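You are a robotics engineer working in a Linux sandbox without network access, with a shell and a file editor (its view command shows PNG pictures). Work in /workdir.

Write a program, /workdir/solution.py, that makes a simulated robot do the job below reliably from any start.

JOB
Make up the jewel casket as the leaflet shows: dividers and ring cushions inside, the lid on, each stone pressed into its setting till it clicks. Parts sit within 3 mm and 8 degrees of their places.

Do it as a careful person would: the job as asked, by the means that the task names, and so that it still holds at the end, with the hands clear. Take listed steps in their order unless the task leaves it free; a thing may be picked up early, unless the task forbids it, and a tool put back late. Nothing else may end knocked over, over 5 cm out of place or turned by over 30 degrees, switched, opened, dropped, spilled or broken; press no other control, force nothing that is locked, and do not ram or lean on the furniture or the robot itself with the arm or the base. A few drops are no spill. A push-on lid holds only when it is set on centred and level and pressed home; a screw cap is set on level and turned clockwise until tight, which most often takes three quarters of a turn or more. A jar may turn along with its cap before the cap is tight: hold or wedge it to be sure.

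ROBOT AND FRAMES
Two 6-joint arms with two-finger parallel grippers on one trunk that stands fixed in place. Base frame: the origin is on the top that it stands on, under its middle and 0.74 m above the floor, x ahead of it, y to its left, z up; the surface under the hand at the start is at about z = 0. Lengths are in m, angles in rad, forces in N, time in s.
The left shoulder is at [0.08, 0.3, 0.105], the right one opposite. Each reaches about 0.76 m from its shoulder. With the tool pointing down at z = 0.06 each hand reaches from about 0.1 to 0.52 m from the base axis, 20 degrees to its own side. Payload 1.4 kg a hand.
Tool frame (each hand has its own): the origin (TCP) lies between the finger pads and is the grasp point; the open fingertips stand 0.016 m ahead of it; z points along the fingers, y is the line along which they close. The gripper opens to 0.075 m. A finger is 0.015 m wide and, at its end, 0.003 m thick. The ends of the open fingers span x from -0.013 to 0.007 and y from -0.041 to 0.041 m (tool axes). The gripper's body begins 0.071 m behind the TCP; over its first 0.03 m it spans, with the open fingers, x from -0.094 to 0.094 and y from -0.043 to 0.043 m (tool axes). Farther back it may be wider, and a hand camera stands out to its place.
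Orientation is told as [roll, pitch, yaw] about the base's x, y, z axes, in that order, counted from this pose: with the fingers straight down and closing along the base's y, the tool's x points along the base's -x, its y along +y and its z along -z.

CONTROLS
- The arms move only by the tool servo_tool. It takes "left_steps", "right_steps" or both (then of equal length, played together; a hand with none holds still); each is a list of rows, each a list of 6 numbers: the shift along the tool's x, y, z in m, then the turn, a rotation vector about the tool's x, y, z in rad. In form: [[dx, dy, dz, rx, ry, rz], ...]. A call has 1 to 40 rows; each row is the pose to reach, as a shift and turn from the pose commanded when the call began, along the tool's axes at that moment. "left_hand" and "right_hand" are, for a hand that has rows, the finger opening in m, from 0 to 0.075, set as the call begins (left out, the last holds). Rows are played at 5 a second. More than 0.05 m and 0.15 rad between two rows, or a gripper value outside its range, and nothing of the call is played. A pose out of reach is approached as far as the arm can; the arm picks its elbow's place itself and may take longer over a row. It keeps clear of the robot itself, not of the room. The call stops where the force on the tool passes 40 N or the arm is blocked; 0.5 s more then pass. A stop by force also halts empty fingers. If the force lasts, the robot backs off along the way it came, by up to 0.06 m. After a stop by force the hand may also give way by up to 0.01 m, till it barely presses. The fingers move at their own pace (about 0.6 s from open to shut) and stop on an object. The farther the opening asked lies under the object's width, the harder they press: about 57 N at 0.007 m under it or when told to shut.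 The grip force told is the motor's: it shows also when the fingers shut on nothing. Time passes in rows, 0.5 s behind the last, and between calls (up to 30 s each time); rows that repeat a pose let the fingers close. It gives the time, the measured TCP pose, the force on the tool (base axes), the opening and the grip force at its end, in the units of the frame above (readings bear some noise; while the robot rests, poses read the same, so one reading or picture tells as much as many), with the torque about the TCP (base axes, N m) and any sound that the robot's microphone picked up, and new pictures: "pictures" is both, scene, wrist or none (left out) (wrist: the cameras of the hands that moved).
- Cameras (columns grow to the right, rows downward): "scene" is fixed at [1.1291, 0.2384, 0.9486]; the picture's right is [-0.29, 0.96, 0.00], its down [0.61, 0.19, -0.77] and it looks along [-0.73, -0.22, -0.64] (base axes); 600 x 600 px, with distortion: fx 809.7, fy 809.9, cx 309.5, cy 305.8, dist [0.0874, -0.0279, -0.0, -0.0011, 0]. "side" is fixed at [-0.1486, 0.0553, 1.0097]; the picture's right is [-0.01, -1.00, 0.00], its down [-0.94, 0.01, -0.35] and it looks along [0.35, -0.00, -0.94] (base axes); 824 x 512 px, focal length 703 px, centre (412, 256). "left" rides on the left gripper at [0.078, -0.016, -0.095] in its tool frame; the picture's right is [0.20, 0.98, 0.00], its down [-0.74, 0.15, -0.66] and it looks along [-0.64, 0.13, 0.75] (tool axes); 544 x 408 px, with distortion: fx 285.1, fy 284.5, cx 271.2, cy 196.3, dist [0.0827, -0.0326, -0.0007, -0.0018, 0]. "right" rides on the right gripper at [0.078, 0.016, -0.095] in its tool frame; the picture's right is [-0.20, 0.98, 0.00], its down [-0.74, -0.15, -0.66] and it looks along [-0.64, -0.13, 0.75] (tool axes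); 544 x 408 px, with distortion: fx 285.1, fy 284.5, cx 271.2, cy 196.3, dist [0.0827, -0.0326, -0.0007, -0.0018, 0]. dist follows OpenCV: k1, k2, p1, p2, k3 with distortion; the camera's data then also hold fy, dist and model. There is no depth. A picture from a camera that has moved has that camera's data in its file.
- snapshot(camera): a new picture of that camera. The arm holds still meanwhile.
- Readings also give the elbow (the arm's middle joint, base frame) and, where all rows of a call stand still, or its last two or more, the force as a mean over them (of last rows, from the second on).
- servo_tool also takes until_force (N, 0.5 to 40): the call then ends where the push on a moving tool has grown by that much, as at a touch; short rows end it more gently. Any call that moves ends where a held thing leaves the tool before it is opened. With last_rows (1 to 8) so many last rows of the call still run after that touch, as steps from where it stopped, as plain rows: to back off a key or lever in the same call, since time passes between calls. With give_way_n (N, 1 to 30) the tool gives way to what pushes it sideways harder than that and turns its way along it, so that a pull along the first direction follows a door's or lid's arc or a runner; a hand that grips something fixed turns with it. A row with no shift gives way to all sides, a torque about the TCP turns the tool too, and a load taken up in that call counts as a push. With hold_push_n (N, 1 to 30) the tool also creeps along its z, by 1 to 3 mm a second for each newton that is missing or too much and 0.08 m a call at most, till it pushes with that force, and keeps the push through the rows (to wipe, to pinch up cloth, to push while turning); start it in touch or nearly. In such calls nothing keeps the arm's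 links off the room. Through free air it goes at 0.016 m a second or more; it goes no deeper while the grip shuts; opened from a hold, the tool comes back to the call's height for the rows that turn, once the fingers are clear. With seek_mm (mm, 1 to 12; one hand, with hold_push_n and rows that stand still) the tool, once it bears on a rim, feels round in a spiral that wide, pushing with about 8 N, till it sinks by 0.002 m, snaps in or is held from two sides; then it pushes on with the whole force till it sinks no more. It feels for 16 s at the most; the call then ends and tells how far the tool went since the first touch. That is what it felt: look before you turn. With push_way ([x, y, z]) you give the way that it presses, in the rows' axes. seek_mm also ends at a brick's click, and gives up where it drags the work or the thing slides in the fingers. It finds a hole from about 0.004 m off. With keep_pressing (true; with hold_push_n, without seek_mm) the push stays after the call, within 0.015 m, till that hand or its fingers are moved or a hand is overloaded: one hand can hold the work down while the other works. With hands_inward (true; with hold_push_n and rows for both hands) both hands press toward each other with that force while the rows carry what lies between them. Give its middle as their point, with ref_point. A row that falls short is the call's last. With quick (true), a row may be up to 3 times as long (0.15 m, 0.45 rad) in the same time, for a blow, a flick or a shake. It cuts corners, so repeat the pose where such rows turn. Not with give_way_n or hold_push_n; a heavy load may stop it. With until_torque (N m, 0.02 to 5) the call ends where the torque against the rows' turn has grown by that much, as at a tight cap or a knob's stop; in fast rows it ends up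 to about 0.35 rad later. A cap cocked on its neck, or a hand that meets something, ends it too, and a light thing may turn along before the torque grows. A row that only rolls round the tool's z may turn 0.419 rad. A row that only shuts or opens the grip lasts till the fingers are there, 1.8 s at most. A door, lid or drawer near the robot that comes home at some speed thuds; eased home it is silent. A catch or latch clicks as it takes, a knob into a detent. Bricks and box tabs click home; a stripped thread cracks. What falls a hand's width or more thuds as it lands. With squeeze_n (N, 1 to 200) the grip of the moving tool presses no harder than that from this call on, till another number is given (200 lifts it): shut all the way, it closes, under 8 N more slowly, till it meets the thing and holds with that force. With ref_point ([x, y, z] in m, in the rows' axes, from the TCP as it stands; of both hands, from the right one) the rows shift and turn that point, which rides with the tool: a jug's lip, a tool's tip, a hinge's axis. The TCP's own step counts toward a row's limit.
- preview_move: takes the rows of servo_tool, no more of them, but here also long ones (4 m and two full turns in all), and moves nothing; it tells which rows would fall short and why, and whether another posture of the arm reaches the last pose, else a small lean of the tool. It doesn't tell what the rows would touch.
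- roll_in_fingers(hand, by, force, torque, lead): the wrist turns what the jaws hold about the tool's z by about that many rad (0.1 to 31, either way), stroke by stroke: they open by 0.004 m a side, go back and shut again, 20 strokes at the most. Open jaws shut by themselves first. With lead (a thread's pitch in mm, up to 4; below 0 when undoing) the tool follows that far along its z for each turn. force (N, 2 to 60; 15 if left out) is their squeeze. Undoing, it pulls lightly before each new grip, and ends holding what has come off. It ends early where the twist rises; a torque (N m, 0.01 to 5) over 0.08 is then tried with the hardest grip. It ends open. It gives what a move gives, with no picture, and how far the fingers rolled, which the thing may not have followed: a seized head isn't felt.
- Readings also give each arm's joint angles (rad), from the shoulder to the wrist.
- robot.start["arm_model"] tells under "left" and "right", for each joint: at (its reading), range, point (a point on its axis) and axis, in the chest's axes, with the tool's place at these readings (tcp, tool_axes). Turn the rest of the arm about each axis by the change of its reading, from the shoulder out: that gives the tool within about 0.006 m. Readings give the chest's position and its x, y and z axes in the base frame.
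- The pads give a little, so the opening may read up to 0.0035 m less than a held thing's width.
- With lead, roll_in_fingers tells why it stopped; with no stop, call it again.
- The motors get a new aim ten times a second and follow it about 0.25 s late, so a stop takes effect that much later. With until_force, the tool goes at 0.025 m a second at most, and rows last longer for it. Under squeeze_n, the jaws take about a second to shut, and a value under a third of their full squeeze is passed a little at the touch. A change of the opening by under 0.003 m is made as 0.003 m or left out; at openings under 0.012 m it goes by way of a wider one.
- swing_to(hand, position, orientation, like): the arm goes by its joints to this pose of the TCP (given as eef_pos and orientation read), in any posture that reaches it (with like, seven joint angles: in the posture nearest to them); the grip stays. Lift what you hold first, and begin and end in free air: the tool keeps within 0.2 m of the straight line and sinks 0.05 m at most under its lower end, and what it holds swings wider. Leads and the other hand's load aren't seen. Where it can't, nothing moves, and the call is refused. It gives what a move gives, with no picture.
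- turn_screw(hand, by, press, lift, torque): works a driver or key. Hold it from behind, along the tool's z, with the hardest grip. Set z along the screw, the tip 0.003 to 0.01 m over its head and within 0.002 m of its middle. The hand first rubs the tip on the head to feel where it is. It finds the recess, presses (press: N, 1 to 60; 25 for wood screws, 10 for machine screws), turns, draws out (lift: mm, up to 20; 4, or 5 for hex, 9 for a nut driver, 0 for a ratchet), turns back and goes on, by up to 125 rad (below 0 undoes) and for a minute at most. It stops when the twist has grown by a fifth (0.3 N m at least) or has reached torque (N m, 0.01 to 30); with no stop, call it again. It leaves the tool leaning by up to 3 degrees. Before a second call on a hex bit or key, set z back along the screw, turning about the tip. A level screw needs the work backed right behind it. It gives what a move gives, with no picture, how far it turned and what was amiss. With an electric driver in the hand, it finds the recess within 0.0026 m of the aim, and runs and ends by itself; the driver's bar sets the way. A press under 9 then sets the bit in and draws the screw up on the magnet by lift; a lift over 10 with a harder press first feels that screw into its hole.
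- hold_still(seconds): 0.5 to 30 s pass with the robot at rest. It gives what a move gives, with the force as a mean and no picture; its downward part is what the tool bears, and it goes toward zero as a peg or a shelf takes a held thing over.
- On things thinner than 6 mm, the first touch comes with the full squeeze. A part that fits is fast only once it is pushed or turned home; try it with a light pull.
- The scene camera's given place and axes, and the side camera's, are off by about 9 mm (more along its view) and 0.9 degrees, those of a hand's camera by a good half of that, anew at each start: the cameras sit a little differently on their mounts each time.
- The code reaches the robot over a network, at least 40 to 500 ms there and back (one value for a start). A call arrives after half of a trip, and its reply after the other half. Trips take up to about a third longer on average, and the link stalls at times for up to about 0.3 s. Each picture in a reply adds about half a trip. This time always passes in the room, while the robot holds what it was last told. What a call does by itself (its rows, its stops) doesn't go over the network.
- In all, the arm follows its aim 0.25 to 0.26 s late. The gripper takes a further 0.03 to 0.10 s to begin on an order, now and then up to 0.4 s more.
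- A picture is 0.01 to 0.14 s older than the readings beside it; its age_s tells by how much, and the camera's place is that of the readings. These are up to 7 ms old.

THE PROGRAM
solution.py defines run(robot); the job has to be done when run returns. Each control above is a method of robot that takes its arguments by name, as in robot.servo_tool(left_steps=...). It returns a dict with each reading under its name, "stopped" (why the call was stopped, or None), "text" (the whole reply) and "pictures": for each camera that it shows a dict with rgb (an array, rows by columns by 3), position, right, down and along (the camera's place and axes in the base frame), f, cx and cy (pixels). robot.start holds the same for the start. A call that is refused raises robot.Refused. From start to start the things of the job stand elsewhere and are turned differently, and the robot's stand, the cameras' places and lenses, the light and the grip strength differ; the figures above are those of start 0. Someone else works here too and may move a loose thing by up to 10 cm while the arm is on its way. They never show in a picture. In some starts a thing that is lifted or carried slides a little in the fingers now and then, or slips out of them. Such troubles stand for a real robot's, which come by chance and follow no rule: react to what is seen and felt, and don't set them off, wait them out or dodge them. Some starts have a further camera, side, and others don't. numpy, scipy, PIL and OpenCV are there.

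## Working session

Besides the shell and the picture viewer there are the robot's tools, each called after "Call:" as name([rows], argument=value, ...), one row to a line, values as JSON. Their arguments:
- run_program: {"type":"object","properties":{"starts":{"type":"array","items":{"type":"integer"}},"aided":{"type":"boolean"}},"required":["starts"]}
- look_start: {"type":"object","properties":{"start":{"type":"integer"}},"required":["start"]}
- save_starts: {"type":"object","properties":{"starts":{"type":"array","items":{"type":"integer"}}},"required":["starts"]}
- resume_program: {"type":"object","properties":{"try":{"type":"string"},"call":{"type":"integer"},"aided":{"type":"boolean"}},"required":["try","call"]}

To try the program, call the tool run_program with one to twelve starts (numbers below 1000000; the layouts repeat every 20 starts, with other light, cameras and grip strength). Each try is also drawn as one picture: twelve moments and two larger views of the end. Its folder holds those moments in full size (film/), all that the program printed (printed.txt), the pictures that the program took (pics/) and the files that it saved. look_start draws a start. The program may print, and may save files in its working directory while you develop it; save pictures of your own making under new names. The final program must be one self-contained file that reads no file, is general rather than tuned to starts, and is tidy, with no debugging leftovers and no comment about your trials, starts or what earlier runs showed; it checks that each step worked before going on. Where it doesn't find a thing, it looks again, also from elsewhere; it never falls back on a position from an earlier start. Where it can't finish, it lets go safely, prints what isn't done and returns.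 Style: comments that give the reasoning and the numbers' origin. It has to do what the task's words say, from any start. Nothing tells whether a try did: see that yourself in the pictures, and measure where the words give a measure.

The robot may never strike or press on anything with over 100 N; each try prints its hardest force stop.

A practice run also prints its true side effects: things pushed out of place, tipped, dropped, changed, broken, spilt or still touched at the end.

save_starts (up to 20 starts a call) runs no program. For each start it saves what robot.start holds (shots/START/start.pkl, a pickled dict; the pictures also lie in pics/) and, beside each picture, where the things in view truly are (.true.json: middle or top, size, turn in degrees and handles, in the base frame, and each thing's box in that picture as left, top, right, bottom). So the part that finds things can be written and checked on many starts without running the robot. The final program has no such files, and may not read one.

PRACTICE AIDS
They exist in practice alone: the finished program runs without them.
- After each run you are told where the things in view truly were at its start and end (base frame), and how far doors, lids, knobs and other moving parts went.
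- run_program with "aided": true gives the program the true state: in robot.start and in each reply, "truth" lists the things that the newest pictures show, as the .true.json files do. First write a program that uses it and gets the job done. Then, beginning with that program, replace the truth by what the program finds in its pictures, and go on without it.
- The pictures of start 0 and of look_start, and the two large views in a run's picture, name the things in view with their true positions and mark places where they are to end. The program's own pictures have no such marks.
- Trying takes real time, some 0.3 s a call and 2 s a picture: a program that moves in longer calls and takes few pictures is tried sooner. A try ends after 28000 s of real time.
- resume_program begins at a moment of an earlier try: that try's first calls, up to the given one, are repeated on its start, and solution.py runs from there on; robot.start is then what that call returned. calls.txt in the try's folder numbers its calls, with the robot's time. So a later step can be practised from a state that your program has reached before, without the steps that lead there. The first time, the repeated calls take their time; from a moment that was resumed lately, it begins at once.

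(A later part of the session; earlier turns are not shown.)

```bash
cd /workdir; ls; ls src dev tmp | head -150; wc -l src/*
```

```text
__pycache__
dev
pics
runs
shots
solution.py
src
start0
tmp
dev:
ba.py
blocked.py
build.sh
cals.py
common.py
data.py
dry.py
e1.py
ed.py
edge.py
err2.py
errm.py
explib.py
fing.py
fp.py
fric.py
full.py
geo.py
jt.py
kin0.py
lg.py
lim.py
loc.py
logtail.py
mont.py
peek.py
peek2.py
pics.py
poses.py
press.py
rel.py
replay.py
selfc.py
selffit.py
slid.py
slid2.py
slips.py
snaps.py
spots.py
tr.sh
trace.py
verdict.py
x.py
x1.py
x10.py
x11.py
x12.py
x2.py
x3.py
x4.py
x5.py
x6.py
x7.py
x8.py
x9.py
xb.py

src:
10_shapes.py
20_vision.py
25_blobs.py
30_model.py
40_arm.py
50_parts.py
60_bench.py
70_planner.py
80_job.py

tmp:
60_bench_v1.py
a.py
a1.py
a2.py
a3.py
a4.py
a5.py
a6.py
a7.py
a8.py
a9.py
b.py
b1.py
b2.py
ba0.pkl
c.py
c1.log
c1.py
c2.log
c2.py
c3.py
c4.py
c5.py
c6.py
cal_022_start53.pkl
cal_022_start54.pkl
cal_022_start55.pkl
cal_022_start56.pkl
cal_022_start57.pkl
cal_022_start58.pkl
cal_022_start59.pkl
cal_023_start125.pkl
cal_023_start40.pkl
cal_023_start41.pkl
cal_023_start42.pkl
cal_023_start43.pkl
cal_023_start44.pkl
cal_023_start46.pkl
cal_023_start47.pkl
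cal_023_start48.pkl
cal_024_start125.pkl
cal_024_start49.pkl
cal_024_start50.pkl
cal_024_start51.pkl
cal_024_start52.pkl
cal_024_start60.pkl
cal_024_start61.pkl
cal_024_start62.pkl
clicks.py
col.py
d.py
d0.txt
d1.txt
e.py
e1.py
e2.py
e3.py
endtruth.py
f.py
f1.py
f2.py
f3.py
f4.py
final_v1.py
final_v2.py
fm.py
fm2.py
fm_022_start56.pkl
fm_022_start59.pkl
fm_023_start44.pkl
fm_023_start46.pkl
fm_023_start47.pkl
fm_024_start60.pkl
fm_034_start125.pkl
fm_034_start25.pkl
fm_034_start40.pkl
g.py
h.py
i.py
init0.pkl
   274 src/10_shapes.py
   296 src/20_vision.py
   150 src/25_blobs.py
   193 src/30_model.py
   381 src/40_arm.py
   447 src/50_parts.py
   355 src/60_bench.py
   294 src/70_planner.py
   480 src/80_job.py
  2870 total
```

```bash
cd /workdir; cat src/80_job*
```

```text
# ---------------------------------------------------------------- the job

ATTEMPTS = 12  # for each part; finding a dropped one again can take several
WEDGED = 0.5 * MM  # a top that is felt this much too high is not yet down
TIPPED = 7 * MM  # a part that is felt this high leans on something; a push would wedge it
SPRING_BACK = 4 * MM  # by which a cushion widens once it is let go
ALL_ROUND = [np.r_[way, 0] * MM for radius in (1.2, 2.5)  # shifts to feel by, in opposite pairs
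             for way in oval(radius, radius, 8)[[0, 4, 2, 6, 1, 5, 3, 7]]]


class Job:
    """Fits the parts one by one. Each is taken, brought to its seat, put in and checked."""

    def __init__(self, robot):
        self.bench = Bench(robot)
        self.planner = Planner(self.bench)
        self.last = None  # the part that was last worked on
        self.source = None  # the tool's pose when it was taken
        self.shunned = []

    def make_up(self):
        self.bench.survey()
        for kind in KIT:
            while self.bench.free_seats(kind):
                self._fit_one(kind)

    def _fit_one(self, kind):
        self.shunned, failures, stops = [], 0, 0
        while failures < ATTEMPTS and stops < ATTEMPTS:
            try:
                if failures:
                    self.free_hands()
                part = self.last = self._next_part(kind)
                if self._fit(part):
                    print(f'{kind.name}: fitted')
                    return
                stops += 1
            except Trouble as trouble:
                print(f'{kind.name}: {trouble}')
                if isinstance(trouble, Slip):
                    self.bench.land(self.last)
                failures += 1
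        raise Trouble(f'the {kind.name} could not be fitted')

    def _fit(self, part):
        """Gets a part into its seat, or else to where it can be gripped better. Gives which."""
        arm = min(self.bench.arms, key=lambda arm: length(arm.foot - part.middle))
        seat = self.bench.seat_under(part) if part.kind is CUSHION else None
        if seat is None:
            if part.fumbles >= 2 and (isinstance(part, FallenDivider) or part.kind in STONES):
                self._drag_clear(arm, part)
            part.fumbles += not part.perched
            arm, direct = self._take(arm, part)
            part.fumbles = 0
            for _ in range(3 if part.kind in DIVIDERS else 0):
                if self.planner.put(arm, part) is None:
                    arm, direct = self._hand_over(arm, part), True
            if direct and self._bring_home(arm, part):
                return True
        elif part.perched:
            arm = self._draw_out(part, seat)
        else:  # it has fallen in by itself
            self.bench.go(arm, raised(self.planner.touch(arm, part, 0), 2 * HOVER))
            self._confirm(arm, part, seat)
            return True
        self._set_down(arm, part)
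        return False

    # ------------------------------------------------------------ taking a part

    def _next_part(self, kind):
        near = np.zeros(3) if self.last is None else self.last.middle
        if self.bench.missing(kind):
            self.bench.search(kind, near)
        return min(self.bench.loose(kind), key=lambda part: part.doubts + length(part.middle - near))

    def _take(self, arm, part):
        """Looks at a part from the side and then from over the grip, until the grip that is best
        for what the views show is the one that the hand is over. Then takes it. If two views leave
        it unsure which way up the part lies, a third comes from yet another side."""
        bench, views, eyes, sightings = self.bench, [], [], 0
        note('take', None, None, kind=part.kind.name, at=part.middle * 1e3)  #D
        prospects = self.planner.prospects(part)
        for _ in range(9):
            pick = self.planner.pick(part, prospects, shunned=self.shunned)
            settled, planned = sightings > (1 if part.sure else 3), []
            if pick:
                arm, over = pick.arm, raised(pick.tool, HOVER)
                note('  pick', arm, over, score=round(pick.score, 2), lean=round(pick.lean / DEG), gap=pick.gap * 1e3, part=part)  #D
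                if settled and is_over(arm, pick.tool, pick.gap):
                    self.shunned.append(pick)
                    return arm, self._grasp(pick, part) and pick.direct
                planned = [apply(over, arm.mount[:3, 3])]
            if pick and (settled or sightings % 2):
                self.shunned.append(pick)
                bench.go(arm, over, gap=pick.gap)
                if is_over(arm, pick.tool, pick.gap):
                    self.shunned.pop()
            else:
                bench.go(arm, self.planner.side_view(arm, part, eyes + planned), gap=WIDE_OPEN)
            view = bench.look(arm)
            eyes.append(view.eye)
            if part not in bench.parts:
                raise Trouble('it is no longer where it was')
            # Views from one place share their errors, so only the newest of them counts.
            newest = [old for old in views[-3:] if length(old.eye - view.eye) > 0.03] + [view]
            sightings += 1
            if bench.locate(part, newest):
                views = newest
            elif views and part.share_in_sight(view, bench.obstacles(part)) < 0.5:
                part.sure = False  # something stands before it, so views from the side have to do
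            else:
                views = [view] if bench.locate(part, [view]) else []
                sightings = len(views)
        part.doubts += 1
        raise Trouble('no sure grip was found')

    def _drag_clear(self, arm, part):
        """A part that lies close to a wall leaves no room for a finger. It is dragged away by the
        fingertips, which grip its top better than its floor does."""
        part.fumbles = 0
        shift = self.planner.way_out(arm, part)
        self.bench.go(arm, raised(self.planner.touch(arm, part, 0), 2 * HOVER))
        self._feel_top(arm, part)
        start = arm.tool
        for share in np.linspace(0, 1, 9):
            arm.creep(pose(shift * share) @ start, 3, RUBBING_LAG)
            note('      drag', arm, start)  #D
        part.place, part.seen_from = pose((arm.tool - start)[:3, 3] * (1, 1, 0)) @ part.place, np.inf
        note('  dragged', arm, start, shift=shift * 1e3, part=part)  #D
        arm.lift_off()
        self.shunned = []

    def _draw_out(self, part, seat):
        """A cushion that stands tipped in its compartment shows too little of itself to be located.
        But whichever way it has tipped, it sticks up where the fingers let go of it, 13 mm over its
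        seat, and it reaches down to the floor. Gives the arm that holds it."""
        home = self.bench.seat_pose(CUSHION, seat)
        part.place, part.perched = raised(home, 13 * MM), False
        pick = self.planner.pick(part, self.planner.prospects(part))
        if pick is None:
            raise Trouble('the fingers cannot get at it')
        self.bench.go(pick.arm, raised(pick.tool, HOVER), gap=pick.gap)
        self.bench.look(pick.arm)
        part.place = home
        self._grasp(pick, part)
        return pick.arm

    def _grasp(self, pick, part):
        """Closes the fingers on a part and lifts it. Gives whether it lies flat between them."""
        arm = pick.arm
        tolerance = np.array([1.5, 3, 1] if part.kind in STONES else [2.5, 4, 1.5]) * MM
        for height in (11, 7, 7, 7):  # the arm may overshoot, and can only go down exactly
            arm.move(raised(pick.tool, height * MM), stride=0.01)
            left = arm.lower(pick.tool)
            if left > 3 * MM:
                raise Trouble('the fingers came down on something')
            goal = apply(raised(pick.tool, max(left, 0)), (0, 0, 0))  # so little short will do
            if (np.abs(apply(inverse(arm.tool), goal)) < tolerance).all():
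                break
        if by_edges(part, pick.tool):  # they are only 3 mm high, so the tips go down till they touch
            left = arm.lower(raised(pick.tool, -1.5 * MM))
        if left > MM:
            arm.ease()
        self._close(arm, part, pick.tool, pick.width)
        self.source = arm.tool
        self._check_hold(arm, part)  #D
        arm.move(raised(arm.tool, 20 * MM), stride=0.006)
        return arm.gap < pick.width + 0.5 * MM

    @staticmethod
    def _close(arm, part, tool, width):
        """Shuts the fingers on a part, for which they were meant to be at the given pose. A hard
        squeeze on a divider's edges would tip it up between the pads."""
        opening = arm.gap
        arm.set_gap(0, squeeze_n=15 if by_edges(part, tool) else part.kind.squeeze)
        note('  closed', arm, tool, gap=round(arm.gap * 1e3, 1), width=width * 1e3)  #D
        if not 0.3 * width < arm.gap < width + 3 * MM:
            found = arm.gap
            arm.set_gap(opening, squeeze_n=200)
            raise Trouble(f'the fingers closed to {found / MM:.0f} mm instead of {width / MM:.0f}')
        # Closing centres the part between the pads; along them, it stays where it lay.
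        offset = to_twist(inverse(arm.tool) @ tool) * (1, 0, 1, 0, 1, 0)
        arm.load, arm.load_gap = part, arm.gap
        part.hold = from_twist(offset) @ inverse(tool) @ part.place

    def _hand_over(self, giver, part):
        """A divider stands poorly outside its clips, and cannot be stood up at all while it is held
        by its edges. So it gets its next grip in the air, from the other arm. Gives that arm."""
        bench, taker = self.bench, self.bench.partner(giver)
        self._check_hold(giver, part, True)
        tool, way = self.planner.meeting(giver, part)
        bench.go(giver, tool)
        self._check_hold(giver, part, True)
        part.place = giver.tool @ part.hold
        goal, back = part.place @ way.pose, pose(-UP * HANDOVER_WAY)
        note('  offer', giver, tool, part=part)  #D
        try:
            taker.travel(goal @ back, bench.furniture(), gap=way.width + HANDOVER_SPARE)
            bench.look(taker)
            taker.move(goal @ pose(-UP * 6 * MM), stride=0.008)
            for _ in range(3):
                taker.creep(goal)
            self._close(taker, part, goal, way.width)
        except Trouble:
            taker.move(taker.tool @ back, stride=0.01)
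            raise
        giver.load = None
        giver.set_gap(giver.gap + 2 * RELEASE, squeeze_n=200)
        giver.move(giver.tool @ back, stride=0.01)
        bench.park(giver)
        self._check_hold(taker, part, True)
        return taker

    def _check_hold(self, arm, part, unsure=False):
        """Looks, and follows a part that has slid in the fingers. The lid always swings a little
        on its knob; for a divider, the view is only good to 2 mm. Stones and cushions show too
        little of themselves between the fingers: if they have slid, they miss their seat."""
        view = self.bench.look(arm)
        seen = part.in_hand(view, arm.tool) if isinstance(part, Panel) else None
        note('  hold', None, None, part=part, slid=None if seen is None else np.r_[(apply(seen, part.kind.middle) - apply(part.hold, part.kind.middle)) * 1e3, to_twist(seen @ inverse(part.hold))[3:] / DEG], gap=round(arm.gap * 1e3, 1))  #D
        if seen is not None and (unsure or part.kind is LID or length(
                apply(seen, part.kind.corners) - apply(part.hold, part.kind.corners)).max() > 3 * MM):
            part.hold = seen

    def _let_go(self, arm):
        """Opens the fingers a little, and rises."""
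        arm.ease()
        part = arm.unload()
        arm.set_gap(max(arm.gap + RELEASE + SPRING_BACK * (part.kind is CUSHION), 0.013), squeeze_n=200)
        arm.move(raised(arm.tool, HOVER), stride=0.008)

    def _set_down(self, arm, part):
        """Sets a part on a free place of the mat, to be taken anew; failing that, where it was."""
        for _ in range(3):
            tool = self.planner.stop(arm, part)
            on_mat = tool is not None
            tool = tool if on_mat else self.source
            note('set down', arm, tool, tilt=round(tilt_of(tool @ part.hold) / DEG), on_mat=on_mat)  #D
            self.bench.go(arm, raised(tool, HOVER))
            self._check_hold(arm, part)
            others = [thing for other in self.bench.parts if other is not part
                      for thing in other.obstacles()]
            if clearance(tool @ part.hold, part.kind.corners, others) > 2 * MM:
                break
        if on_mat:
            tool = raised(tool, MAT_TOP - apply(tool @ part.hold, part.kind.corners)[:, 2].min())
        arm.move(raised(tool, 9 * MM), stride=0.01)
        arm.lower(raised(tool, -MM))
        self._let_go(arm)
        if on_mat and tilt_of(part.place) < 40 * DEG:
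            part.place = level(part.place, MAT_TOP)
        self.shunned = []
        self.bench.look(arm)

    def free_hands(self):
        """After trouble: gets rid of what is held without dropping it, and rises."""
        for arm in sorted(self.bench.arms, key=lambda arm: arm.load is None):
            arm.ease()
            if arm.load is not None:
                arm.rise()
                self._set_down(arm, arm.load)
            if arm.gap < 0.013:
                arm.set_gap(0.013, squeeze_n=200)
            arm.rise()

    # ------------------------------------------------------------ putting a part in

    def _bring_home(self, arm, part):
        """Puts the held part into a seat, unless it needs another grip. Gives whether it did.
        A divider is tried more often, since it stands poorly outside its clips."""
        for _ in range(5 if part.kind in DIVIDERS else 2):
            put = self.planner.put(arm, part)
            if put is None:
                break
            seat = self.bench.seat_pose(part.kind, put.seat)
            try:
                self._put_in(arm, part, put)
            except Trouble as trouble:
                # Only a stone bounces away if it is lost right over its seat; the others may fall in.
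                near = part.kind not in STONES and length((part.place - seat)[:2, 3]) < 8 * MM
                if arm.load is None and not near:
                    raise
                print(f'{part.kind.name}: {trouble}')
                arm.ease()
                arm.rise()
            if arm.load is None:
                self._confirm(arm, part, put.seat)
                return True
        return False

    def _put_in(self, arm, part, put):
        """Takes the held part down into a seat, and lets go of it."""
        kind, bench = part.kind, self.bench

        def tool_at(height, along=0.0, pitch=0.0):
            """The tool's pose with the part this far from its seat, by the newest view."""
            return (bench.seat_pose(kind, put.seat) @ put.turn
                    @ pose((along, 0, height), (0, pitch, 0)) @ inverse(part.hold))

        note('put', arm, put.tool, seat=put.seat)  #D
        drop = release_height(kind, part.hold)
        start = kind.lead + drop
        bench.go(arm, tool_at(start + 0.025))
        self._check_hold(arm, part)
        arm.move(tool_at(start + 9 * MM), stride=0.008)
        self._check_hold(arm, part)
        if kind is CUSHION:
            self._drop_cushion(arm, tool_at(drop))
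            return
        if kind in DIVIDERS:
            self._slot_divider(arm, part, tool_at)
        elif kind is LID:
            if arm.lower(tool_at(0), ALL_ROUND) > 2 * MM:
                raise Trouble('it does not go into the rim')
            for force in (6, 12, 12, 6):
                arm.creep(tool_at(0), force)
        else:
            arm.heard = ''
            arm.lower(tool_at(1.5 * MM))  # the mouth of the setting holds it 1.8 mm over its seat
            self._press_till_click(arm, tool_at(0))
        note('  in', arm, tool_at(0))  #D
        self._let_go(arm)

    @staticmethod
    def _drop_cushion(arm, goal):
        """The fingers open right where the way down ends, since any further move would let the
        hand stray by some millimetres and the cushion tip over a rib. Fingertips that have sunk
        between the dividers cannot open, and would lift the casket; they take hold again."""
        if arm.lower(goal, ALL_ROUND) > 3 * MM:
            raise Trouble('it does not go in between the dividers')
        note('  in', arm, goal)  #D
        held = arm.gap
        arm.set_gap(held + RELEASE + SPRING_BACK)
        note('  dropped', arm, goal, gap=round(arm.gap * 1e3, 1))  #D
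        if arm.gap < held + RELEASE:
            arm.set_gap(0)
            raise Trouble('the fingers find no room to open')
        arm.unload()
        arm.ease()
        arm.move(raised(arm.tool, HOVER), stride=0.008, squeeze_n=200)

    def _slot_divider(self, arm, part, tool_at):
        """The divider is only 1 mm shorter than the casket, and the rim has no chamfer. So one end
        dips in first and is pushed to its wall; then the other end is sure to clear the rim.
        Further down, the ends find their slots between the ribs, again one after the other.
        Heights are counted from the seat: the rim is 30 mm over it, and the ribs 21.7 mm."""
        dip = 3.5 * MM / part.kind.size[0]
        end = max((1, -1), key=lambda end: arm.reach(tool_at(33 * MM, 0, end * dip)[None])[1][0])
        across = tool_at(0)[:3, 1]
        feel = [across * shift * MM for shift in (1.2, -1.2, 2.4, -2.4)]
        left = arm.lower(tool_at(29.5 * MM, -2.5 * MM * end, end * dip))
        if left > 1.5 * MM:
            raise Trouble('it does not clear the rim')
        for along, height in ((0, 29.5), (2, 29), (3.5, 28.7), (3.5, 28.4)):
            arm.creep(tool_at(height * MM + min(left, 0), along * MM * end, end * dip))
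            note('      wall', arm, tool_at(29 * MM, 0, end * dip))  #D
        arm.lower(tool_at(27.5 * MM, 2 * MM * end, end * dip))  # lest that end rise over the rim
        if arm.lower(tool_at(25.5 * MM, 2 * MM * end, end * dip / 4)) > 1.5 * MM:
            raise Trouble('it does not clear the rim')
        # With that end at its wall, the divider is half a millimetre off the middle.
        shift = (inverse(tool_at(0) @ part.hold) @ arm.tool @ part.hold)[0, 3] - 0.5 * MM * end
        part.hold = part.hold @ pose((-shift, 0, 0))
        arm.ease()
        self.bench.look(arm)
        for _ in range(2):  # the wall may have dragged it off the line of its slots
            arm.creep(tool_at(25 * MM, 0, end * dip / 4))
        for height, pitch, push in ((20.5, end * dip * 0.6, 1), (16, 0, 1), (0, 0, 3)):
            if arm.lower(tool_at(height * MM, 0, pitch), feel, push) > 2 * MM:
                raise Trouble('it does not go into its slots')

    @staticmethod
    def _press_till_click(arm, goal):
        """Presses harder and harder. A setting takes 10 to 17 N; a much harder push would only make
        the hand strike the lid, if it slid off a stone that is cocked."""
        for force in (3, 8, 13, 18, 23):
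            if not arm.clicked:
                arm.creep(goal, force, RUBBING_LAG if force < 5 else MOST_LAG)
                note('      press', arm, goal, force=force, heard=arm.heard)  #D
        if not arm.clicked: note('  no click', arm, goal)  #D

    # ------------------------------------------------------------ checking a part

    def _confirm(self, arm, part, seat):
        """Counts a part as fitted once touch, sight or sound shows it in its seat."""
        place = self.bench.seat_pose(part.kind, seat)
        if part.kind is LID:
            self._confirm_lid(arm, part, place)
        elif part.kind in STONES:
            self._confirm_stone(arm, part, seat)
        else:
            self._confirm_inset(arm, part, place)
        self.bench.count_as_fitted(part, seat)

    def _confirm_inset(self, arm, part, seat):
        """A divider or a cushion is home when its top is felt at the right height. One that has
        stuck on its way down is pushed, and felt anew."""
        for push in (True, False):
            part.place = seat
            tool, excess = self._feel_top(arm, part)
            stuck = push and WEDGED <= excess < TIPPED
            for force in (4, 7, 10, 10) if stuck else ():
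                arm.creep(tool, force)
                note('      push', arm, tool, force=force)  #D
            arm.lift_off()
            if not stuck:
                break
        part.place, part.perched = seat, excess > 1.5 * MM
        if excess < -4.5 * MM:
            self.bench.forget(part)
            raise Trouble('it is not to be felt in its seat')
        if part.perched:
            raise Trouble(f'its top is {excess / MM:.0f} mm too high')

    def _confirm_lid(self, arm, part, seat):
        part.place = seat
        if not part.locate([self.bench.look(arm)], [box(seat, 1, 1, -1, 0)]):
            raise Trouble('it is not to be seen on the casket')
        note('  lid', None, None, off=to_twist(inverse(seat) @ part.place) * np.r_[[1e3] * 3, [1 / DEG] * 3])  #D
        if length((part.place - seat)[:3, 3]) > 2.5 * MM or angle_between(part.place, seat) > 2 * DEG:
            raise Trouble('it does not sit in the rim')
        self.bench.lid = part

    def _confirm_stone(self, arm, part, seat):
        """Only the click counts: a stone that is upside down lies just as deep. If the fingertips
        met the bezel first, the stone has not clicked yet, or has popped out again. It is then
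        pressed on its top."""
        bench = self.bench
        for push in (True, False):
            part.seat, part.place = seat, bench.seat_pose(part.kind, seat)
            blob = part.blob_in(bench.alone(part, bench.look(arm)))
            note('  done', None, None, part=part, miss=blob and round(blob.miss(part.middle) * 1e3, 1))  #D
            if blob and arm.clicked:
                return
            part.seat = None
            # A finger that hides some of the patch shifts its middle.
            if not (push and blob and blob.miss(part.middle) < (3 + 6 * (1 - blob.whole)) * MM):
                break
            self._press_till_click(arm, self._feel_top(arm, part)[0])
            arm.lift_off()
        part.perched = blob is not None
        raise Trouble('it has not clicked into its setting')

    def _feel_top(self, arm, part):
        """Sets the fingertips on a part's top; on a cushion, to both sides of its slit. Gives the
        pose at which they should touch, and how much higher they did. The arm's flex makes that
        read 1 to 2 mm low."""
        cushion = part.kind is CUSHION
        tool = self.planner.touch(arm, part, 0.016 * cushion)
        arm.move(raised(tool, HOVER), stride=0.01, gap=0.016 * cushion)
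        self.bench.look(arm)
        if not cushion:
            arm.move(raised(tool, 9 * MM), stride=0.01)
        arm.lower(raised(tool, -5 * MM), push=3)
        off = arm.tool[:3, 3] - tool[:3, 3]
        excess = off[2]
        if cushion and length(off[:2]) > 4 * MM:  # the fingers have slid down a slope
            excess = max(excess, 0) + 2 * length(off[:2])
        note('  touch', arm, tool, across=round(abs(tool[:3, 1] @ part.place[:3, 0]), 2), excess=round(excess * 1e3, 1))  #D
        return tool, excess

    def undone(self):
        return [f'{len(self.bench.free_seats(kind))} x {kind.name}'
                for kind in KIT if self.bench.free_seats(kind)]


def run(robot):
    job = Job(robot)
    try:
        job.make_up()
    except (Trouble, robot.Refused) as trouble:
        print(f'Stopped, because {trouble}. Not fitted: {", ".join(job.undone())}.')
    try:
        job.free_hands()
        for arm in job.bench.arms:
            job.bench.park(arm)
    except (Trouble, robot.Refused) as trouble:
        print(f'The hands could not withdraw fully, because {trouble}.')
```

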